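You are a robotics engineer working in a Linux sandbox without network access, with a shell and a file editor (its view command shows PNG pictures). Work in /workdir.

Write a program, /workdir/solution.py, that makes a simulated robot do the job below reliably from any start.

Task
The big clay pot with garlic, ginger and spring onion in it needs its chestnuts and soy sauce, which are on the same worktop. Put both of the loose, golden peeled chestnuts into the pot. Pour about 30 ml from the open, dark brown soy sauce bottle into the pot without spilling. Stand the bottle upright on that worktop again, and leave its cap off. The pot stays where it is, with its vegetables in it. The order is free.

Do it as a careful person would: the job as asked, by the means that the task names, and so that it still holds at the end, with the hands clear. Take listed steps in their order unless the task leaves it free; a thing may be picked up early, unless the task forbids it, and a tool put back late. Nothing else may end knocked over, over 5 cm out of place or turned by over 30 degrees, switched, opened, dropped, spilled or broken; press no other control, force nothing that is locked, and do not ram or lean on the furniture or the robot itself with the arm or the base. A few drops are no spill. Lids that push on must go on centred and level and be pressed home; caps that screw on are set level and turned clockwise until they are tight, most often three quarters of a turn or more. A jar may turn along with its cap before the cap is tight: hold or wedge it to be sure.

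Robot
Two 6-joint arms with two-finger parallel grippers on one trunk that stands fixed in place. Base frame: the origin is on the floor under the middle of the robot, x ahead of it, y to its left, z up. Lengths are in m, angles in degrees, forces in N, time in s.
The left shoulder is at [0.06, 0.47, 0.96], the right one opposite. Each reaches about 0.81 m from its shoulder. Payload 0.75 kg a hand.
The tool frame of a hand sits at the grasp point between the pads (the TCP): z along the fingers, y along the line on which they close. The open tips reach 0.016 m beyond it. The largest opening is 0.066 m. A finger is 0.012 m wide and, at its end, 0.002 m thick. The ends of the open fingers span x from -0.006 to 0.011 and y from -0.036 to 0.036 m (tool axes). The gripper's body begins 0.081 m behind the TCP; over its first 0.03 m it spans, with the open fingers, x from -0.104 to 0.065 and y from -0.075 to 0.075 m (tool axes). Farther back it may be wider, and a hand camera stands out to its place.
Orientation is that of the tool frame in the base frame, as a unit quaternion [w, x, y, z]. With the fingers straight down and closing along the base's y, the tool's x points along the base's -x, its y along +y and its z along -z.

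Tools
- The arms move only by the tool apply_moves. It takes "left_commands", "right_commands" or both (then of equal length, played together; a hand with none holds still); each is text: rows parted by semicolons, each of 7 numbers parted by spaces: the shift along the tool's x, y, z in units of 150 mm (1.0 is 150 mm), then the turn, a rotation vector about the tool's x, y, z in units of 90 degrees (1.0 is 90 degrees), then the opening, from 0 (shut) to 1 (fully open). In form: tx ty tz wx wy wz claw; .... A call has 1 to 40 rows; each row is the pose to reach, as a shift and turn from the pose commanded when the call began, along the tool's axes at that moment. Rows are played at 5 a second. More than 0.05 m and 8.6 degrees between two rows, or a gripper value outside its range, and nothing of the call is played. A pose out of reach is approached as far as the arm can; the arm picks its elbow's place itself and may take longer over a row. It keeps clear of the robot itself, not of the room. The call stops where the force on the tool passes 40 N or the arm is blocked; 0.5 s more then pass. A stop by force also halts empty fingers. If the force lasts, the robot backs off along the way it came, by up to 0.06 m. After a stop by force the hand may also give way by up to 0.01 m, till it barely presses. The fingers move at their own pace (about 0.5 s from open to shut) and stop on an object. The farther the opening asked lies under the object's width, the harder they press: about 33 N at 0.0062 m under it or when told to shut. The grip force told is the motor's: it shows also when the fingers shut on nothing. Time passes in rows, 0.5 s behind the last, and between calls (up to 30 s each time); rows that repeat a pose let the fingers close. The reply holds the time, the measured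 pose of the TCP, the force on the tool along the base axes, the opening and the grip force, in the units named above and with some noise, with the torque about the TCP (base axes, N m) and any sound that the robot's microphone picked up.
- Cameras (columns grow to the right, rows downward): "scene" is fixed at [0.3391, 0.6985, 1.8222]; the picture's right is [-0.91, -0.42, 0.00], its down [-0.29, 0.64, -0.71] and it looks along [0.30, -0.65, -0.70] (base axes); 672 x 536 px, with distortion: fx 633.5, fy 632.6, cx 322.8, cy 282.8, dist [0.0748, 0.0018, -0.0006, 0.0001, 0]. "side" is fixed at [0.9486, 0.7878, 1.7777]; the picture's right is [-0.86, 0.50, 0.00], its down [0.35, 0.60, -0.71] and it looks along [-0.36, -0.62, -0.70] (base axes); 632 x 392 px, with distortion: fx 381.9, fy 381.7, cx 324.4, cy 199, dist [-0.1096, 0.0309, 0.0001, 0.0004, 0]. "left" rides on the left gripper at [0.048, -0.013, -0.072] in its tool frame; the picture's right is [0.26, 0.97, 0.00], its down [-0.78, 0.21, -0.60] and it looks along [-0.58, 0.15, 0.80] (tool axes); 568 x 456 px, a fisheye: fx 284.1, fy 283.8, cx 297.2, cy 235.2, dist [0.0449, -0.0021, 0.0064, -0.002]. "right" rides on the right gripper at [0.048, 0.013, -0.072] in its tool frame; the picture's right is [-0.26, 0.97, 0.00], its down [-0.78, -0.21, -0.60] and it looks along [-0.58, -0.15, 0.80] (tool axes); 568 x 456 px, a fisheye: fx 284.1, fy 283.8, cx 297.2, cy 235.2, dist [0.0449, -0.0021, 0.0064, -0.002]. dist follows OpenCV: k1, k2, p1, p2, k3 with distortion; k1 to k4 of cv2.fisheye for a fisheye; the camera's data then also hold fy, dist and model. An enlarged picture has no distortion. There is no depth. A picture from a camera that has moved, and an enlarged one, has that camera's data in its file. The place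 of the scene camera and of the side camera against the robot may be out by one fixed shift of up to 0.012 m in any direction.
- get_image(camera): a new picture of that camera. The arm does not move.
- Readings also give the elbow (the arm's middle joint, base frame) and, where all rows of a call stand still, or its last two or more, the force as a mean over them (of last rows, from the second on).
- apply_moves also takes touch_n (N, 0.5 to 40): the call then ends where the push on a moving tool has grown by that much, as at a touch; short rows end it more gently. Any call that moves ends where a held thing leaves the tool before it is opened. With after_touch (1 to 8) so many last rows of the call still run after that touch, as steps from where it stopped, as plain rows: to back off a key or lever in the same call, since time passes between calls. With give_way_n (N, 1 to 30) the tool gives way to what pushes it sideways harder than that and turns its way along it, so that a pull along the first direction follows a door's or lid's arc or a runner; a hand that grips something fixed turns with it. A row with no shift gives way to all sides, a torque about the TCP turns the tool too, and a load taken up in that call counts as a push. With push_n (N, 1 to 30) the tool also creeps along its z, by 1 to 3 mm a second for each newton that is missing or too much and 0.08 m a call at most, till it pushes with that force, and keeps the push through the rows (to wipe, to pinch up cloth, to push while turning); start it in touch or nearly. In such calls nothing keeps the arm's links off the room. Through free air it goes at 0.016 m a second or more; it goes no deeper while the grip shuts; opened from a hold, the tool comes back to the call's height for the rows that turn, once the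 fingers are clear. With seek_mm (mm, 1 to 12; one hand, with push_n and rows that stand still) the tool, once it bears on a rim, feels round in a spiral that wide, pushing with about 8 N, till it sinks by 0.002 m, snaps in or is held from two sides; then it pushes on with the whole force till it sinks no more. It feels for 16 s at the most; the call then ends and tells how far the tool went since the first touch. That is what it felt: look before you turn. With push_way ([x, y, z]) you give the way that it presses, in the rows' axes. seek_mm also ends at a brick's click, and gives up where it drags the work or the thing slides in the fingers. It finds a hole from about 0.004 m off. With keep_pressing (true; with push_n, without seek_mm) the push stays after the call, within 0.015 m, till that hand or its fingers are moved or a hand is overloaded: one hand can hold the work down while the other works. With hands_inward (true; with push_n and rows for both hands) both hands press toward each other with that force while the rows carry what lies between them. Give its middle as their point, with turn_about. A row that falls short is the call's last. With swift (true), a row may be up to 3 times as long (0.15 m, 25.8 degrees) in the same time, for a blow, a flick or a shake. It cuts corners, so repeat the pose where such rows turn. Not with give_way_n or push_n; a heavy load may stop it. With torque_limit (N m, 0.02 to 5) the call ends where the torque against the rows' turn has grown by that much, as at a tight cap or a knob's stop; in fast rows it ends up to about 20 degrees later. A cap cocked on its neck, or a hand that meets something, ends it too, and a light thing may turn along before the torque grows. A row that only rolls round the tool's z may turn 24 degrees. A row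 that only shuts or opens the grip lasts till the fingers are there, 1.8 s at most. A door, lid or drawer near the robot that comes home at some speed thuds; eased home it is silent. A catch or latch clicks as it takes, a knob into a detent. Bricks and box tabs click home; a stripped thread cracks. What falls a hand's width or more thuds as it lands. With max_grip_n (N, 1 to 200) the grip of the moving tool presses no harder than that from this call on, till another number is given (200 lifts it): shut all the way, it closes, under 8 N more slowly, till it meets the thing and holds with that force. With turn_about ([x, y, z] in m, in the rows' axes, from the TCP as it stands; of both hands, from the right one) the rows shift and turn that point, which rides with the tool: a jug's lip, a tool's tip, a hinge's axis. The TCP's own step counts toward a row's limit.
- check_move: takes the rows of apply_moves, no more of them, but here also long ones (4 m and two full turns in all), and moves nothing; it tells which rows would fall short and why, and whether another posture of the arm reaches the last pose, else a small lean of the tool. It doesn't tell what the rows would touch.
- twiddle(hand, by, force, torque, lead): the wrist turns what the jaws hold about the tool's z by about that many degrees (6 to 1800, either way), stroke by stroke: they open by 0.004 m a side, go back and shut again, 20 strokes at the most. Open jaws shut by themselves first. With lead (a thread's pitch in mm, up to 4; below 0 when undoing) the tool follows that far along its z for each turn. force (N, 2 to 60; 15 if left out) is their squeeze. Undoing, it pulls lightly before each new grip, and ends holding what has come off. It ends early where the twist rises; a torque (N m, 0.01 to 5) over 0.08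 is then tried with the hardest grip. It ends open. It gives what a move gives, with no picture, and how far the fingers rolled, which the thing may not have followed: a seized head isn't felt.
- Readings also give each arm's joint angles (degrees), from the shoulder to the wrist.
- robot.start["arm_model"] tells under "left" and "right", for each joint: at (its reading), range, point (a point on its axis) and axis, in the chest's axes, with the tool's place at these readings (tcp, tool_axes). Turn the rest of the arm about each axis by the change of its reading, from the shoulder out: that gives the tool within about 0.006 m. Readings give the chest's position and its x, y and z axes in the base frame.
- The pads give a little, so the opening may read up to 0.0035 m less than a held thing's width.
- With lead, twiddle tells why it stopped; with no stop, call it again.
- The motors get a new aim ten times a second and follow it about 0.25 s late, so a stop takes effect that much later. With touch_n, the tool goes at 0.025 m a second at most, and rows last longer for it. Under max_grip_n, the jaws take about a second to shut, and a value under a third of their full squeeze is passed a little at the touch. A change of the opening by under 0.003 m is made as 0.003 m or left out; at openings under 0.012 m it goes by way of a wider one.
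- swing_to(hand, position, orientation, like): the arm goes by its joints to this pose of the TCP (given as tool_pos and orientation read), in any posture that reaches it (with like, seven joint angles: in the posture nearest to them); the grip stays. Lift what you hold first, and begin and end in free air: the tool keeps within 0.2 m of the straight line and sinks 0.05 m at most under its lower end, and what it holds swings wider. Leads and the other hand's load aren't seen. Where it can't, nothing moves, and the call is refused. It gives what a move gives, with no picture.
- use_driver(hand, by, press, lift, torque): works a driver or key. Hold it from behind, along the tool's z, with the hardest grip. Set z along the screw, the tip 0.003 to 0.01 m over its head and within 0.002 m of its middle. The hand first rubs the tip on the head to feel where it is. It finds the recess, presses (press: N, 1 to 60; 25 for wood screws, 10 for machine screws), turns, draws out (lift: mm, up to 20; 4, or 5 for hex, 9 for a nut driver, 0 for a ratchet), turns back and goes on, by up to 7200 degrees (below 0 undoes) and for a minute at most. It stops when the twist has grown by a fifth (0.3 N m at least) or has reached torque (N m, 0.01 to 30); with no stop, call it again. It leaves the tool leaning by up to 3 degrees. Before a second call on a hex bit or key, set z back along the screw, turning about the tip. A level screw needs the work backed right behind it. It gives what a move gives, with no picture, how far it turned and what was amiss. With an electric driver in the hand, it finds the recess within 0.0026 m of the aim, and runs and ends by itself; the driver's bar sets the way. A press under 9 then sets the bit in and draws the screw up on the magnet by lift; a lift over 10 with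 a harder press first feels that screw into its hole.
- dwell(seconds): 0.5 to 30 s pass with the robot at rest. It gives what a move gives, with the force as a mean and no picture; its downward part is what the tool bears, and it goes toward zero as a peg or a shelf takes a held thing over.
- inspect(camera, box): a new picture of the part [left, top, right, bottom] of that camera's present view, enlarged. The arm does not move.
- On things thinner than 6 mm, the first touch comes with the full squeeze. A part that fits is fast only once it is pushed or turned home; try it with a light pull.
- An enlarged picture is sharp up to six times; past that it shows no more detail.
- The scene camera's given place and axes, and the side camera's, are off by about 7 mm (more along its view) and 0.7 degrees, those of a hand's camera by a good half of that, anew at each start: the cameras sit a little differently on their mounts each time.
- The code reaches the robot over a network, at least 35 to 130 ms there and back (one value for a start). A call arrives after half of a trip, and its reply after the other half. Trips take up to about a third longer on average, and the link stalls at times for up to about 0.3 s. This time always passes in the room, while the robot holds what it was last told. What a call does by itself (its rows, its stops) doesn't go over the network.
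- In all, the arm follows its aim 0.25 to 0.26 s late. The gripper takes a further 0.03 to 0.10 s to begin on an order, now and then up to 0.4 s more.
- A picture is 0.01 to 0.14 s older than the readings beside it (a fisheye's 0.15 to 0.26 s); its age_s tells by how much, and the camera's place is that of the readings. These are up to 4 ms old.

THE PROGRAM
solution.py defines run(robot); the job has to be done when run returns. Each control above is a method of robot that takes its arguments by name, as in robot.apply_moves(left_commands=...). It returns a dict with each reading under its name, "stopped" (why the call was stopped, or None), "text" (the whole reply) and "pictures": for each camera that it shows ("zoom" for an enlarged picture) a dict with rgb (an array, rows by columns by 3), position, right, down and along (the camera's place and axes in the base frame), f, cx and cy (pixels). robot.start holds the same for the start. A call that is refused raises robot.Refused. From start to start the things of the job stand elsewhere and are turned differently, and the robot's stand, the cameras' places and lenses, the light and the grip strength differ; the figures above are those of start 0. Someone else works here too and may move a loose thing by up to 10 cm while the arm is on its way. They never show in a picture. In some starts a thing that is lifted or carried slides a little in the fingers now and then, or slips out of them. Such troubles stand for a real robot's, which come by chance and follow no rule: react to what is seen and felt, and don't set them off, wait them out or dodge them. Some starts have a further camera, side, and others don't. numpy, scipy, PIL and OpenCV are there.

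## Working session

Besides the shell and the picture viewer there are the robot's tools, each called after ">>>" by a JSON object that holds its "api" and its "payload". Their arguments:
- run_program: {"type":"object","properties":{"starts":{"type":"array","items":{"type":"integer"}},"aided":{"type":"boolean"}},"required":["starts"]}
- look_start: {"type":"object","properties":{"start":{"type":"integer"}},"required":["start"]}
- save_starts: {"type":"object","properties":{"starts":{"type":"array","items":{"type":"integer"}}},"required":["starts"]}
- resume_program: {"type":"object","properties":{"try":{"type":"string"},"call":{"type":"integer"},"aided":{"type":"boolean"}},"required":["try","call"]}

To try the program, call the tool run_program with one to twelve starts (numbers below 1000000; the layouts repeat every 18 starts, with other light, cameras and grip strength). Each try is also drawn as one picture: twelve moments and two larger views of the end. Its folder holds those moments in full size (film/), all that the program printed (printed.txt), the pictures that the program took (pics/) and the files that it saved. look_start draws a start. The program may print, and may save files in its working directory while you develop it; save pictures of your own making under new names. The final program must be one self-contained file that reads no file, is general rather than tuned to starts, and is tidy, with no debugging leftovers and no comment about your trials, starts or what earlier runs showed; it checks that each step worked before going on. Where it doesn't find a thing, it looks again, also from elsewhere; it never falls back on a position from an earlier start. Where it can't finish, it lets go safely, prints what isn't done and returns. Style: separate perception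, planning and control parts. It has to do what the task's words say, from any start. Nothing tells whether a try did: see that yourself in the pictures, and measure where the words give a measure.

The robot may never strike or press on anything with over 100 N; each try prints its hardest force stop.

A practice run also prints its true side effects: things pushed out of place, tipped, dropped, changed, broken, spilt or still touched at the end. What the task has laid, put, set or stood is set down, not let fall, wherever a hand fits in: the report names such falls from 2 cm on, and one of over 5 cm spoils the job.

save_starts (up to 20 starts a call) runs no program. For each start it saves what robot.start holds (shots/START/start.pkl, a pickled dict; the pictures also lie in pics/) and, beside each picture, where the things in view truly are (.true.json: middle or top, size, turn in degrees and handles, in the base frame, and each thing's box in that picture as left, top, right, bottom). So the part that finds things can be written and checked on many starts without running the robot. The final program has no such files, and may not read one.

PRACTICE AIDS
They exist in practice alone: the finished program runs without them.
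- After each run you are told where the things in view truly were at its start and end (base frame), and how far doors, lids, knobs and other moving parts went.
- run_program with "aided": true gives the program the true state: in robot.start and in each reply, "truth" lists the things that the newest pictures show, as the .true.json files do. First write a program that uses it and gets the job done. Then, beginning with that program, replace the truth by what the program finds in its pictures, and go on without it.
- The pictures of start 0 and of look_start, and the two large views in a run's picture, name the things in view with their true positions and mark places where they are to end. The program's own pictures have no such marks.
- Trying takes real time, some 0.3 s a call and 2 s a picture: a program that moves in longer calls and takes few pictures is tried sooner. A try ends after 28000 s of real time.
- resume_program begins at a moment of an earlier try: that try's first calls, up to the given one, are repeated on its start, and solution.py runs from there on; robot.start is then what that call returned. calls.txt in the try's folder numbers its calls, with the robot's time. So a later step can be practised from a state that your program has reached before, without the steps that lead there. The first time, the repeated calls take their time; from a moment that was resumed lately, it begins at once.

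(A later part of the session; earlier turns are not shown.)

>>> {"api": "run_program", "payload": {"starts": [2000,2001,2002,2003,2004,2005,2006,2007,2008,2009,2010,2011], "aided": true}}

```text
start 2000: the program ran to its end; ended at 278 s after 188 calls; force stops 0; side effects: none; picture: runs/027_start2000/film.png
truly, at the start (base frame, m): peeled chestnut middle [0.613, 0.232, 0.921], turned 166.0 degrees; clay pot middle [0.636, -0.081, 0.965], turned -6.0 degrees; peeled chestnut middle [0.611, 0.18, 0.921], turned 98.0 degrees; soy sauce bottle middle [0.617, -0.33, 1.004], turned -175.0 degrees; sink unit worktop top [0.808, -0.067, 0.91], turned -90.0 degrees; front left burner knob middle [0.413, -0.504, 0.866], turned to 0.0 degrees (shut 0.0, open 270.0); rear left burner knob middle [0.413, -0.621, 0.866], turned to 0.0 degrees (shut 0.0, open 270.0); medium burner cap middle [0.598, -0.528, 0.918], turned -180.0 degrees; oven dial middle [0.413, -0.758, 0.866], turned to 0.0 degrees (shut 0.0, open 270.0)
truly, at the end (base frame, m): peeled chestnut middle [0.669, -0.089, 0.938], turned 75.0 degrees; clay pot middle [0.636, -0.081, 0.965], turned -6.0 degrees; peeled chestnut middle [0.642, -0.046, 0.931], turned 174.0 degrees; soy sauce bottle middle [0.634, -0.333, 1.004], turned 169.0 degrees; sink unit worktop top [0.808, -0.067, 0.91], turned -90.0 degrees; front left burner knob middle [0.413, -0.504, 0.866], turned to 0.0 degrees (shut 0.0, open 270.0); rear left burner knob middle [0.413, -0.621, 0.866], turned to 0.0 degrees (shut 0.0, open 270.0); medium burner cap middle [0.598, -0.528, 0.918], turned -180.0 degrees; oven dial middle [0.413, -0.758, 0.866], turned to 0.0 degrees (shut 0.0, open 270.0)
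truly, parts that move: front left burner knob turns from 0 (shut) to 270 (open) degrees: 0 at the start, 0 to 0 on the way, 0 at the end; rear left burner knob turns from 0 (shut) to 270 (open) degrees: 0 at the start, 0 to 0 on the way, 0 at the end; oven dial turns from 0 (shut) to 270 (open) degrees: 0 at the start, 0 to 0 on the way, 0 at the end; kettle switch turns from 0 (shut) to 14 (open) degrees: 0 at the start, 0 to 0 on the way, 0 at the end
sauce: the right arm stopped in row 6 (right hand): the held thing left the tool; the commanded pose is now the measured one
about 30 ml of sauce poured
Done.

start 2001: the program ran to its end; ended at 169 s after 112 calls; force stops 1, the hardest at 40 N; side effects: none; picture: runs/027_start2001/film.png
truly, at the start (base frame, m): peeled chestnut middle [0.65, 0.319, 0.921], turned -70.0 degrees; clay pot middle [0.632, 0.061, 0.965], turned 174.0 degrees; peeled chestnut middle [0.514, 0.337, 0.921], turned -139.0 degrees; soy sauce bottle middle [0.669, -0.192, 1.004], turned -157.0 degrees; sink unit worktop top [0.808, 0.033, 0.91], turned -90.0 degrees; rear left burner knob middle [0.413, -0.521, 0.866], turned to 0.0 degrees (shut 0.0, open 270.0); front left burner knob middle [0.413, -0.404, 0.866], turned to 0.0 degrees (shut 0.0, open 270.0); oven dial middle [0.413, -0.658, 0.866], turned to 0.0 degrees (shut 0.0, open 270.0); medium burner cap middle [0.598, -0.428, 0.918], turned -180.0 degrees; spring onion piece middle [0.569, 0.065, 0.926], turned -119.0 degrees; ginger slice middle [0.585, 0.097, 0.924], turned 174.0 degrees; garlic clove middle [0.594, 0.121, 0.926], turned 105.0 degrees; spring onion piece middle [0.581, 0.074, 0.927], turned -113.0 degrees; spring onion piece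 middle [0.6, 0.082, 0.928], turned 55.0 degrees; ginger slice middle [0.628, 0.151, 0.935], turned 163.0 degrees; spring onion piece middle [0.627, 0.132, 0.931], turned -1.0 degrees
truly, at the end (base frame, m): peeled chestnut middle [0.652, 0.069, 0.938], turned -85.0 degrees; clay pot middle [0.632, 0.061, 0.965], turned 174.0 degrees; peeled chestnut middle [0.628, 0.023, 0.932], turned -156.0 degrees; soy sauce bottle middle [0.671, -0.188, 1.004], turned -157.0 degrees; sink unit worktop top [0.808, 0.033, 0.91], turned -90.0 degrees; rear left burner knob middle [0.413, -0.521, 0.866], turned to 0.0 degrees (shut 0.0, open 270.0); front left burner knob middle [0.413, -0.404, 0.866], turned to 0.0 degrees (shut 0.0, open 270.0); oven dial middle [0.413, -0.658, 0.866], turned to 0.0 degrees (shut 0.0, open 270.0); medium burner cap middle [0.598, -0.428, 0.918], turned -180.0 degrees; spring onion piece middle [0.569, 0.065, 0.926], turned -120.0 degrees; ginger slice middle [0.585, 0.097, 0.924], turned 174.0 degrees; garlic clove middle [0.594, 0.121, 0.926], turned 105.0 degrees; spring onion piece middle [0.581, 0.074, 0.927], turned -114.0 degrees; spring onion piece middle [0.598, 0.083, 0.928], turned 57.0 degrees; ginger slice middle [0.628, 0.151, 0.935], turned 163.0 degrees; spring onion piece middle [0.627, 0.132, 0.931], turned -1.0 degrees
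truly, parts that move: rear left burner knob turns from 0 (shut) to 270 (open) degrees: 0 at the start, 0 to 0 on the way, 0 at the end; front left burner knob turns from 0 (shut) to 270 (open) degrees: 0 at the start, 0 to 0 on the way, 0 at the end; oven dial turns from 0 (shut) to 270 (open) degrees: 0 at the start, 0 to 0 on the way, 0 at the end; kettle switch turns from 0 (shut) to 14 (open) degrees: 0 at the start, 0 to 0 on the way, 0 at the end; kettle lid turns from 0 (shut) to 82 (open) degrees: -0 at the start, -0 to -0 on the way, -0 at the end
about 30 ml of sauce poured
Done.

start 2002: the program ran to its end; ended at 171 s after 123 calls; force stops 0; side effects: none; picture: runs/027_start2002/film.png
truly, at the start (base frame, m): peeled chestnut middle [0.575, 0.329, 0.921], turned 51.0 degrees; clay pot middle [0.62, 0.02, 0.965], turned 180.0 degrees; peeled chestnut middle [0.658, 0.301, 0.921], turned -107.0 degrees; soy sauce bottle middle [0.559, -0.244, 1.004], turned -115.0 degrees; sink unit worktop top [0.808, 0.033, 0.91], turned -90.0 degrees; rear left burner knob middle [0.413, -0.521, 0.866], turned to 0.0 degrees (shut 0.0, open 270.0); front left burner knob middle [0.413, -0.404, 0.866], turned to 0.0 degrees (shut 0.0, open 270.0); oven dial middle [0.413, -0.658, 0.866], turned to 0.0 degrees (shut 0.0, open 270.0); medium burner cap middle [0.598, -0.428, 0.918], turned -180.0 degrees
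truly, at the end (base frame, m): peeled chestnut middle [0.655, 0.038, 0.941], turned 32.0 degrees; clay pot middle [0.62, 0.02, 0.965], turned 180.0 degrees; peeled chestnut middle [0.619, -0.017, 0.935], turned -131.0 degrees; soy sauce bottle middle [0.56, -0.244, 1.004], turned -116.0 degrees; sink unit worktop top [0.808, 0.033, 0.91], turned -90.0 degrees; front left burner knob middle [0.413, -0.404, 0.866], turned to 0.0 degrees (shut 0.0, open 270.0); rear left burner knob middle [0.413, -0.521, 0.866], turned to 0.0 degrees (shut 0.0, open 270.0); oven dial middle [0.413, -0.658, 0.866], turned to 0.0 degrees (shut 0.0, open 270.0); medium burner cap middle [0.598, -0.428, 0.918], turned -180.0 degrees
truly, parts that move: rear left burner knob turns from 0 (shut) to 270 (open) degrees: 0 at the start, 0 to 0 on the way, 0 at the end; front left burner knob turns from 0 (shut) to 270 (open) degrees: 0 at the start, 0 to 0 on the way, 0 at the end; oven dial turns from 0 (shut) to 270 (open) degrees: 0 at the start, 0 to 0 on the way, 0 at the end; kettle switch turns from 0 (shut) to 14 (open) degrees: 0 at the start, 0 to 0 on the way, 0 at the end
about 30 ml of sauce poured
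Done.

start 2003: the program ran to its end; ended at 224 s after 155 calls; force stops 0; side effects: none; picture: runs/027_start2003/film.png
truly, at the start (base frame, m): peeled chestnut middle [0.535, 0.253, 0.921], turned 109.0 degrees; clay pot middle [0.62, 0.02, 0.965], turned 180.0 degrees; peeled chestnut middle [0.553, 0.325, 0.921], turned 29.0 degrees; soy sauce bottle middle [0.683, -0.241, 1.004], turned -110.0 degrees; sink unit worktop top [0.808, 0.033, 0.91], turned -90.0 degrees; rear left burner knob middle [0.413, -0.521, 0.866], turned to 0.0 degrees (shut 0.0, open 270.0); front left burner knob middle [0.413, -0.404, 0.866], turned to 0.0 degrees (shut 0.0, open 270.0); oven dial middle [0.413, -0.658, 0.866], turned to 0.0 degrees (shut 0.0, open 270.0); medium burner cap middle [0.598, -0.428, 0.918], turned -180.0 degrees
truly, at the end (base frame, m): peeled chestnut middle [0.623, -0.019, 0.935], turned 92.0 degrees; clay pot middle [0.62, 0.02, 0.965], turned 180.0 degrees; peeled chestnut middle [0.639, 0.041, 0.938], turned 7.0 degrees; soy sauce bottle middle [0.689, -0.24, 1.004], turned -110.0 degrees; sink unit worktop top [0.808, 0.033, 0.91], turned -90.0 degrees; rear left burner knob middle [0.413, -0.521, 0.866], turned to 0.0 degrees (shut 0.0, open 270.0); front left burner knob middle [0.413, -0.404, 0.866], turned to 0.0 degrees (shut 0.0, open 270.0); oven dial middle [0.413, -0.658, 0.866], turned to 0.0 degrees (shut 0.0, open 270.0); medium burner cap middle [0.598, -0.428, 0.918], turned -180.0 degrees; rear right burner knob middle [0.413, -0.795, 0.866], turned to 0.0 degrees (shut 0.0, open 270.0)
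truly, parts that move: rear left burner knob turns from 0 (shut) to 270 (open) degrees: 0 at the start, 0 to 0 on the way, 0 at the end; front left burner knob turns from 0 (shut) to 270 (open) degrees: 0 at the start, 0 to 0 on the way, 0 at the end; oven dial turns from 0 (shut) to 270 (open) degrees: 0 at the start, 0 to 0 on the way, 0 at the end; kettle switch turns from 0 (shut) to 14 (open) degrees: 0 at the start, 0 to 0 on the way, 0 at the end; kettle lid turns from 0 (shut) to 82 (open) degrees: -0 at the start, -0 to -0 on the way, -0 at the end; rear right burner knob turns from 0 (shut) to 270 (open) degrees: 0 at the start, 0 to 0 on the way, 0 at the end
sauce: the bottle slid down in the fingers
about 29 ml of sauce poured
Done.

start 2004: the program ran to its end; ended at 166 s after 120 calls; force stops 0; side effects: none; picture: runs/027_start2004/film.png
truly, at the start (base frame, m): peeled chestnut middle [0.542, 0.3, 0.921], turned -16.0 degrees; clay pot middle [0.62, 0.02, 0.965], turned 180.0 degrees; peeled chestnut middle [0.651, 0.276, 0.921], turned 65.0 degrees; soy sauce bottle middle [0.522, -0.208, 1.004], turned -3.0 degrees; sink unit worktop top [0.808, 0.033, 0.91], turned -90.0 degrees; rear left burner knob middle [0.413, -0.521, 0.866], turned to 0.0 degrees (shut 0.0, open 270.0); front left burner knob middle [0.413, -0.404, 0.866], turned to 0.0 degrees (shut 0.0, open 270.0); oven dial middle [0.413, -0.658, 0.866], turned to 0.0 degrees (shut 0.0, open 270.0); medium burner cap middle [0.598, -0.428, 0.918], turned -180.0 degrees; garlic clove middle [0.576, 0.076, 0.926], turned 111.0 degrees; ginger slice middle [0.57, 0.051, 0.924], turned 180.0 degrees; ginger slice middle [0.607, 0.109, 0.935], turned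 169.0 degrees; spring onion piece middle [0.557, 0.017, 0.926], turned -113.0 degrees; spring onion piece middle [0.568, 0.028, 0.927], turned -107.0 degrees; spring onion piece middle [0.607, 0.09, 0.931], turned 5.0 degrees; spring onion piece middle [0.585, 0.037, 0.928], turned 61.0 degrees
truly, at the end (base frame, m): peeled chestnut middle [0.643, 0.042, 0.938], turned -36.0 degrees; clay pot middle [0.62, 0.02, 0.965], turned -180.0 degrees; peeled chestnut middle [0.619, -0.017, 0.934], turned 62.0 degrees; soy sauce bottle middle [0.524, -0.207, 1.004], turned -2.0 degrees; sink unit worktop top [0.808, 0.033, 0.91], turned -90.0 degrees; front left burner knob middle [0.413, -0.404, 0.866], turned to 0.0 degrees (shut 0.0, open 270.0); rear left burner knob middle [0.413, -0.521, 0.866], turned to 0.0 degrees (shut 0.0, open 270.0); oven dial middle [0.413, -0.658, 0.866], turned to 0.0 degrees (shut 0.0, open 270.0); medium burner cap middle [0.598, -0.428, 0.918], turned -180.0 degrees; garlic clove middle [0.576, 0.076, 0.926], turned 111.0 degrees; ginger slice middle [0.57, 0.051, 0.924], turned 180.0 degrees; spring onion piece middle [0.557, 0.017, 0.926], turned -114.0 degrees; ginger slice middle [0.607, 0.109, 0.935], turned 169.0 degrees; spring onion piece middle [0.568, 0.028, 0.927], turned -108.0 degrees; spring onion piece middle [0.607, 0.09, 0.931], turned 5.0 degrees; spring onion piece middle [0.585, 0.038, 0.928], turned 60.0 degrees
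truly, parts that move: rear left burner knob turns from 0 (shut) to 270 (open) degrees: 0 at the start, 0 to 0 on the way, 0 at the end; front left burner knob turns from 0 (shut) to 270 (open) degrees: 0 at the start, 0 to 0 on the way, 0 at the end; oven dial turns from 0 (shut) to 270 (open) degrees: 0 at the start, 0 to 0 on the way, 0 at the end; kettle switch turns from 0 (shut) to 14 (open) degrees: 0 at the start, 0 to 0 on the way, 0 at the end
about 30 ml of sauce poured
Done.

start 2005: the program ran to its end; ended at 175 s after 120 calls; force stops 0; side effects: none; picture: runs/027_start2005/film.png
truly, at the start (base frame, m): peeled chestnut middle [0.6, 0.302, 0.921], turned 155.0 degrees; clay pot middle [0.62, 0.02, 0.965], turned 180.0 degrees; peeled chestnut middle [0.52, 0.289, 0.921], turned 154.0 degrees; soy sauce bottle middle [0.537, -0.219, 1.004], turned -74.0 degrees; sink unit worktop top [0.808, 0.033, 0.91], turned -90.0 degrees; rear left burner knob middle [0.413, -0.521, 0.866], turned to 0.0 degrees (shut 0.0, open 270.0); front left burner knob middle [0.413, -0.404, 0.866], turned to 0.0 degrees (shut 0.0, open 270.0); oven dial middle [0.413, -0.658, 0.866], turned to 0.0 degrees (shut 0.0, open 270.0); medium burner cap middle [0.598, -0.428, 0.918], turned -180.0 degrees
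truly, at the end (base frame, m): peeled chestnut middle [0.617, -0.015, 0.932], turned 125.0 degrees; clay pot middle [0.62, 0.02, 0.965], turned 180.0 degrees; peeled chestnut middle [0.656, 0.033, 0.94], turned 142.0 degrees; soy sauce bottle middle [0.54, -0.217, 1.004], turned -73.0 degrees; sink unit worktop top [0.808, 0.033, 0.91], turned -90.0 degrees; rear left burner knob middle [0.413, -0.521, 0.866], turned to 0.0 degrees (shut 0.0, open 270.0); front left burner knob middle [0.413, -0.404, 0.866], turned to 0.0 degrees (shut 0.0, open 270.0); oven dial middle [0.413, -0.658, 0.866], turned to 0.0 degrees (shut 0.0, open 270.0); medium burner cap middle [0.598, -0.428, 0.918], turned -180.0 degrees; rear right burner knob middle [0.413, -0.795, 0.866], turned to 0.0 degrees (shut 0.0, open 270.0)
truly, parts that move: rear left burner knob turns from 0 (shut) to 270 (open) degrees: 0 at the start, 0 to 0 on the way, 0 at the end; front left burner knob turns from 0 (shut) to 270 (open) degrees: 0 at the start, 0 to 0 on the way, 0 at the end; oven dial turns from 0 (shut) to 270 (open) degrees: 0 at the start, 0 to 0 on the way, 0 at the end; rear right burner knob turns from 0 (shut) to 270 (open) degrees: 0 at the start, 0 to 0 on the way, 0 at the end
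about 30 ml of sauce poured
Done.

start 2006: the program ran to its end; ended at 189 s after 127 calls; force stops 0; side effects: none; picture: runs/027_start2006/film.png
truly, at the start (base frame, m): peeled chestnut middle [0.619, 0.352, 0.921], turned 167.0 degrees; clay pot middle [0.62, 0.07, 0.965], turned 180.0 degrees; peeled chestnut middle [0.556, 0.388, 0.921], turned -39.0 degrees; soy sauce bottle middle [0.638, -0.184, 1.004], turned -40.0 degrees; sink unit worktop top [0.808, 0.083, 0.91], turned -90.0 degrees; rear left burner knob middle [0.413, -0.471, 0.866], turned to 0.0 degrees (shut 0.0, open 270.0); front left burner knob middle [0.413, -0.354, 0.866], turned to 0.0 degrees (shut 0.0, open 270.0); oven dial middle [0.413, -0.608, 0.866], turned to 0.0 degrees (shut 0.0, open 270.0); medium burner cap middle [0.598, -0.378, 0.918], turned -180.0 degrees; rear right burner knob middle [0.413, -0.745, 0.866], turned to 0.0 degrees (shut 0.0, open 270.0)
truly, at the end (base frame, m): peeled chestnut middle [0.615, 0.034, 0.934], turned 151.0 degrees; clay pot middle [0.62, 0.07, 0.965], turned 180.0 degrees; peeled chestnut middle [0.65, 0.089, 0.939], turned -60.0 degrees; soy sauce bottle middle [0.641, -0.182, 1.004], turned -40.0 degrees; sink unit worktop top [0.808, 0.083, 0.91], turned -90.0 degrees; rear left burner knob middle [0.413, -0.471, 0.866], turned to 0.0 degrees (shut 0.0, open 270.0); front left burner knob middle [0.413, -0.354, 0.866], turned to 0.0 degrees (shut 0.0, open 270.0); oven dial middle [0.413, -0.608, 0.866], turned to 0.0 degrees (shut 0.0, open 270.0); medium burner cap middle [0.598, -0.378, 0.918], turned -180.0 degrees; rear right burner knob middle [0.413, -0.745, 0.866], turned to 0.0 degrees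 (shut 0.0, open 270.0)
truly, parts that move: rear left burner knob turns from 0 (shut) to 270 (open) degrees: 0 at the start, 0 to 0 on the way, 0 at the end; front left burner knob turns from 0 (shut) to 270 (open) degrees: 0 at the start, 0 to 0 on the way, 0 at the end; oven dial turns from 0 (shut) to 270 (open) degrees: 0 at the start, 0 to 0 on the way, 0 at the end; rear right burner knob turns from 0 (shut) to 270 (open) degrees: 0 at the start, 0 to 0 on the way, 0 at the end; kettle switch turns from 0 (shut) to 14 (open) degrees: 0 at the start, 0 to 0 on the way, 0 at the end
about 30 ml of sauce poured
Done.

start 2007: the program ran to its end; ended at 170 s after 120 calls; force stops 0; side effects: none; picture: runs/027_start2007/film.png
truly, at the start (base frame, m): peeled chestnut middle [0.563, 0.282, 0.921], turned 140.0 degrees; clay pot middle [0.62, 0.02, 0.965], turned 180.0 degrees; peeled chestnut middle [0.636, 0.303, 0.921], turned -25.0 degrees; soy sauce bottle middle [0.627, -0.248, 1.004], turned 7.0 degrees; sink unit worktop top [0.808, 0.033, 0.91], turned -90.0 degrees; rear left burner knob middle [0.413, -0.521, 0.866], turned to 0.0 degrees (shut 0.0, open 270.0); front left burner knob middle [0.413, -0.404, 0.866], turned to 0.0 degrees (shut 0.0, open 270.0); oven dial middle [0.413, -0.658, 0.866], turned to 0.0 degrees (shut 0.0, open 270.0); medium burner cap middle [0.598, -0.428, 0.918], turned -180.0 degrees; garlic clove middle [0.576, 0.076, 0.926], turned 111.0 degrees; ginger slice middle [0.57, 0.051, 0.924], turned 180.0 degrees; ginger slice middle [0.607, 0.109, 0.935], turned 169.0 degrees; spring onion piece middle [0.557, 0.017, 0.926], turned -113.0 degrees; spring onion piece middle [0.568,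 0.028, 0.927], turned -107.0 degrees; spring onion piece middle [0.607, 0.09, 0.931], turned 5.0 degrees; spring onion piece middle [0.585, 0.037, 0.928], turned 61.0 degrees
truly, at the end (base frame, m): peeled chestnut middle [0.646, 0.041, 0.935], turned 131.0 degrees; clay pot middle [0.62, 0.02, 0.965], turned 180.0 degrees; peeled chestnut middle [0.613, -0.017, 0.932], turned -29.0 degrees; soy sauce bottle middle [0.63, -0.247, 1.004], turned 6.0 degrees; sink unit worktop top [0.808, 0.033, 0.91], turned -90.0 degrees; rear left burner knob middle [0.413, -0.521, 0.866], turned to 0.0 degrees (shut 0.0, open 270.0); front left burner knob middle [0.413, -0.404, 0.866], turned to 0.0 degrees (shut 0.0, open 270.0); oven dial middle [0.413, -0.658, 0.866], turned to 0.0 degrees (shut 0.0, open 270.0); medium burner cap middle [0.598, -0.428, 0.918], turned -180.0 degrees; garlic clove middle [0.576, 0.076, 0.926], turned 111.0 degrees; ginger slice middle [0.57, 0.051, 0.924], turned 180.0 degrees; spring onion piece middle [0.556, 0.018, 0.926], turned -118.0 degrees; spring onion piece middle [0.567, 0.028, 0.927], turned -111.0 degrees; ginger slice middle [0.607, 0.109, 0.935], turned 169.0 degrees; rear right burner knob middle [0.413, -0.795, 0.866], turned to 0.0 degrees (shut 0.0, open 270.0); spring onion piece middle [0.607, 0.09, 0.931], turned 5.0 degrees
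truly, parts that move: rear left burner knob turns from 0 (shut) to 270 (open) degrees: 0 at the start, 0 to 0 on the way, 0 at the end; front left burner knob turns from 0 (shut) to 270 (open) degrees: 0 at the start, 0 to 0 on the way, 0 at the end; oven dial turns from 0 (shut) to 270 (open) degrees: 0 at the start, 0 to 0 on the way, 0 at the end; kettle switch turns from 0 (shut) to 14 (open) degrees: 0 at the start, 0 to 0 on the way, 0 at the end; rear right burner knob turns from 0 (shut) to 270 (open) degrees: 0 at the start, 0 to 0 on the way, 0 at the end
about 30 ml of sauce poured
Done.

start 2008: the program ran to its end; ended at 172 s after 123 calls; force stops 0; side effects: none; picture: runs/027_start2008/film.png
truly, at the start (base frame, m): peeled chestnut middle [0.601, 0.301, 0.921], turned -139.0 degrees; clay pot middle [0.62, 0.02, 0.965], turned 180.0 degrees; peeled chestnut middle [0.532, 0.288, 0.921], turned -31.0 degrees; soy sauce bottle middle [0.665, -0.223, 1.004], turned -154.0 degrees; sink unit worktop top [0.808, 0.033, 0.91], turned -90.0 degrees; rear left burner knob middle [0.413, -0.521, 0.866], turned to 0.0 degrees (shut 0.0, open 270.0); front left burner knob middle [0.413, -0.404, 0.866], turned to 0.0 degrees (shut 0.0, open 270.0); oven dial middle [0.413, -0.658, 0.866], turned to 0.0 degrees (shut 0.0, open 270.0); medium burner cap middle [0.598, -0.428, 0.918], turned -180.0 degrees
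truly, at the end (base frame, m): peeled chestnut middle [0.617, -0.015, 0.933], turned -152.0 degrees; clay pot middle [0.62, 0.02, 0.965], turned 180.0 degrees; peeled chestnut middle [0.656, 0.035, 0.94], turned -37.0 degrees; soy sauce bottle middle [0.67, -0.219, 1.004], turned -146.0 degrees; sink unit worktop top [0.808, 0.033, 0.91], turned -90.0 degrees; rear left burner knob middle [0.413, -0.521, 0.866], turned to 0.0 degrees (shut 0.0, open 270.0); front left burner knob middle [0.413, -0.404, 0.866], turned to 0.0 degrees (shut 0.0, open 270.0); oven dial middle [0.413, -0.658, 0.866], turned to 0.0 degrees (shut 0.0, open 270.0); medium burner cap middle [0.598, -0.428, 0.918], turned -180.0 degrees; rear right burner knob middle [0.413, -0.795, 0.866], turned to 0.0 degrees (shut 0.0, open 270.0)
truly, parts that move: rear left burner knob turns from 0 (shut) to 270 (open) degrees: 0 at the start, 0 to 0 on the way, 0 at the end; front left burner knob turns from 0 (shut) to 270 (open) degrees: 0 at the start, 0 to 0 on the way, 0 at the end; oven dial turns from 0 (shut) to 270 (open) degrees: 0 at the start, 0 to 0 on the way, 0 at the end; kettle switch turns from 0 (shut) to 14 (open) degrees: 0 at the start, 0 to 0 on the way, 0 at the end; rear right burner knob turns from 0 (shut) to 270 (open) degrees: 0 at the start, 0 to 0 on the way, 0 at the end
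about 30 ml of sauce poured
Done.

start 2009: the program ran to its end; ended at 175 s after 114 calls; force stops 0; side effects: none; picture: runs/027_start2009/film.png
truly, at the start (base frame, m): peeled chestnut middle [0.537, 0.271, 0.921], turned -154.0 degrees; clay pot middle [0.62, 0.02, 0.965], turned 180.0 degrees; peeled chestnut middle [0.647, 0.272, 0.921], turned -11.0 degrees; soy sauce bottle middle [0.608, -0.247, 1.004], turned -15.0 degrees; sink unit worktop top [0.808, 0.033, 0.91], turned -90.0 degrees; rear left burner knob middle [0.413, -0.521, 0.866], turned to 0.0 degrees (shut 0.0, open 270.0); front left burner knob middle [0.413, -0.404, 0.866], turned to 0.0 degrees (shut 0.0, open 270.0); oven dial middle [0.413, -0.658, 0.866], turned to 0.0 degrees (shut 0.0, open 270.0); medium burner cap middle [0.598, -0.428, 0.918], turned -180.0 degrees; rear right burner knob middle [0.413, -0.795, 0.866], turned to 0.0 degrees (shut 0.0, open 270.0)
truly, at the end (base frame, m): peeled chestnut middle [0.657, 0.031, 0.94], turned -165.0 degrees; clay pot middle [0.62, 0.02, 0.965], turned 180.0 degrees; peeled chestnut middle [0.622, -0.019, 0.933], turned -17.0 degrees; soy sauce bottle middle [0.61, -0.246, 1.004], turned -15.0 degrees; sink unit worktop top [0.808, 0.033, 0.91], turned -90.0 degrees; front left burner knob middle [0.413, -0.404, 0.866], turned to 0.0 degrees (shut 0.0, open 270.0); rear left burner knob middle [0.413, -0.521, 0.866], turned to 0.0 degrees (shut 0.0, open 270.0); oven dial middle [0.413, -0.658, 0.866], turned to 0.0 degrees (shut 0.0, open 270.0); medium burner cap middle [0.598, -0.428, 0.918], turned -180.0 degrees
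truly, parts that move: rear left burner knob turns from 0 (shut) to 270 (open) degrees: 0 at the start, 0 to 0 on the way, 0 at the end; front left burner knob turns from 0 (shut) to 270 (open) degrees: 0 at the start, 0 to 0 on the way, 0 at the end; oven dial turns from 0 (shut) to 270 (open) degrees: 0 at the start, 0 to 0 on the way, 0 at the end; rear right burner knob turns from 0 (shut) to 270 (open) degrees: 0 at the start, 0 to 0 on the way, 0 at the end; kettle switch turns from 0 (shut) to 14 (open) degrees: 0 at the start, 0 to 0 on the way, 0 at the end
about 30 ml of sauce poured
Done.

start 2010: the program ran to its end; ended at 176 s after 116 calls; force stops 0; side effects: none; picture: runs/027_start2010/film.png
truly, at the start (base frame, m): peeled chestnut middle [0.571, 0.247, 0.921], turned 80.0 degrees; clay pot middle [0.62, 0.02, 0.965], turned 180.0 degrees; peeled chestnut middle [0.653, 0.323, 0.921], turned 151.0 degrees; soy sauce bottle middle [0.592, -0.208, 1.004], turned -93.0 degrees; sink unit worktop top [0.808, 0.033, 0.91], turned -90.0 degrees; rear left burner knob middle [0.413, -0.521, 0.866], turned to 0.0 degrees (shut 0.0, open 270.0); front left burner knob middle [0.413, -0.404, 0.866], turned to 0.0 degrees (shut 0.0, open 270.0); oven dial middle [0.413, -0.658, 0.866], turned to 0.0 degrees (shut 0.0, open 270.0); medium burner cap middle [0.598, -0.428, 0.918], turned -180.0 degrees
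truly, at the end (base frame, m): peeled chestnut middle [0.65, 0.046, 0.935], turned 118.0 degrees; clay pot middle [0.62, 0.02, 0.965], turned 180.0 degrees; peeled chestnut middle [0.625, -0.01, 0.932], turned 131.0 degrees; soy sauce bottle middle [0.594, -0.207, 1.004], turned -85.0 degrees; sink unit worktop top [0.808, 0.033, 0.91], turned -90.0 degrees; rear left burner knob middle [0.413, -0.521, 0.866], turned to 0.0 degrees (shut 0.0, open 270.0); front left burner knob middle [0.413, -0.404, 0.866], turned to 0.0 degrees (shut 0.0, open 270.0); oven dial middle [0.413, -0.658, 0.866], turned to 0.0 degrees (shut 0.0, open 270.0); medium burner cap middle [0.598, -0.428, 0.918], turned -180.0 degrees
truly, parts that move: rear left burner knob turns from 0 (shut) to 270 (open) degrees: 0 at the start, 0 to 0 on the way, 0 at the end; front left burner knob turns from 0 (shut) to 270 (open) degrees: 0 at the start, 0 to 0 on the way, 0 at the end; oven dial turns from 0 (shut) to 270 (open) degrees: 0 at the start, 0 to 0 on the way, 0 at the end; kettle switch turns from 0 (shut) to 14 (open) degrees: 0 at the start, 0 to 0 on the way, 0 at the end
about 30 ml of sauce poured
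Done.

start 2011: the program ran to its end; ended at 228 s after 157 calls; force stops 0; side effects: none; picture: runs/027_start2011/film.png
truly, at the start (base frame, m): peeled chestnut middle [0.57, 0.232, 0.921], turned 59.0 degrees; clay pot middle [0.626, -0.09, 0.965], turned -5.0 degrees; peeled chestnut middle [0.638, 0.151, 0.921], turned 14.0 degrees; soy sauce bottle middle [0.633, -0.329, 1.004], turned 83.0 degrees; sink unit worktop top [0.808, -0.067, 0.91], turned -90.0 degrees; garlic clove middle [0.539, -0.103, 0.934], turned -74.0 degrees; garlic clove middle [0.545, -0.061, 0.936], turned -149.0 degrees; garlic clove middle [0.563, -0.112, 0.929], turned 1.0 degrees; spring onion piece middle [0.557, -0.088, 0.93], turned 154.0 degrees; garlic clove middle [0.565, -0.139, 0.931], turned 165.0 degrees; ginger slice middle [0.561, -0.081, 0.924], turned -6.0 degrees; ginger slice middle [0.56, -0.03, 0.933], turned -21.0 degrees; garlic clove middle [0.578, -0.064, 0.93], turned -76.0 degrees; spring onion piece middle [0.591, -0.095, 0.927], turned -116.0 degrees; spring onion piece middle [0.601, -0.097, 0.931], turned -112.0 degrees
truly, at the end (base frame, m): peeled chestnut middle [0.668, -0.086, 0.936], turned -135.0 degrees; clay pot middle [0.626, -0.09, 0.965], turned -5.0 degrees; peeled chestnut middle [0.636, -0.055, 0.932], turned -123.0 degrees; soy sauce bottle middle [0.636, -0.328, 1.004], turned 84.0 degrees; sink unit worktop top [0.808, -0.067, 0.91], turned -90.0 degrees; garlic clove middle [0.539, -0.104, 0.934], turned -73.0 degrees; garlic clove middle [0.546, -0.062, 0.936], turned -150.0 degrees; garlic clove middle [0.563, -0.112, 0.929], turned 0.0 degrees; spring onion piece middle [0.557, -0.089, 0.93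], turned 152.0 degrees; garlic clove middle [0.566, -0.139, 0.931], turned 165.0 degrees; ginger slice middle [0.555, -0.03, 0.936], turned -18.0 degrees; ginger slice middle [0.561, -0.082, 0.924], turned -6.0 degrees; ginger slice middle [0.564, -0.027, 0.929], turned -8.0 degrees; garlic clove middle [0.578, -0.065, 0.93], turned -77.0 degrees; spring onion piece middle [0.591, -0.097, 0.927], turned -114.0 degrees; spring onion piece middle [0.601, -0.097, 0.931], turned -112.0 degrees
truly, parts that move: kettle switch turns from 0 (shut) to 14 (open) degrees: 0 at the start, 0 to 0 on the way, 0 at the end
about 30 ml of sauce poured
Done.
```

```bash
cd /workdir && ls && cat mk.sh && wc -l src/*.py && ls dev
```

```text
dev
mk.sh
pics
runs
shots
solution.py
src
start0
#!/bin/sh
# mk.sh [extra files]: builds solution.py
cd /workdir; cat src/*.py "$@" > solution.py; python3 -m py_compile solution.py && rm -rf __pycache__
  107 src/0_geom.py
   63 src/1a_cam.py
  151 src/1b_fit.py
  242 src/1c_find.py
   85 src/2_kin.py
  221 src/3_plan.py
  214 src/4_ctrl.py
  444 src/5_job.py
 1527 total
base.py
bfit.py
cat.py
dbg.py
feats.pkl
fits.pkl
flow.py
flowlib.py
flows_017.pkl
flows_025.pkl
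h1.py
h2.py
h3.py
h4.py
h5.py
hop.py
hop2.py
hop3.py
hop4.py
l.sh
lg.py
lib.py
m0.png
m1.png
m2.png
mont.py
nopour.py
nut.py
ov.py
potcal.py
pours
pours.py
prof.pkl
prof.py
rims.pkl
s.py
sc.py
seqs.py
solution_026.py
src_013
t.py
t10.py
t11.py
t12.py
t13.py
t14.py
t15.py
t16.py
t17.py
t18.py
t19.py
t2.py
t20.py
t21.py
t22.py
t23.py
t24.py
t25.py
t26.py
t27.py
t28.py
t29.py
t3.py
t30.py
t31.py
t32.py
t33.py
t34.py
t35.py
t36.py
t37.py
t38.py
t39.py
t4.py
t40.py
t41.py
t42.py
t5.py
t6.py
t7.py
t8.py
t9.py
tr.py
trace.py
v.png
v2.png
x1.py
x2.py
x3.py
```

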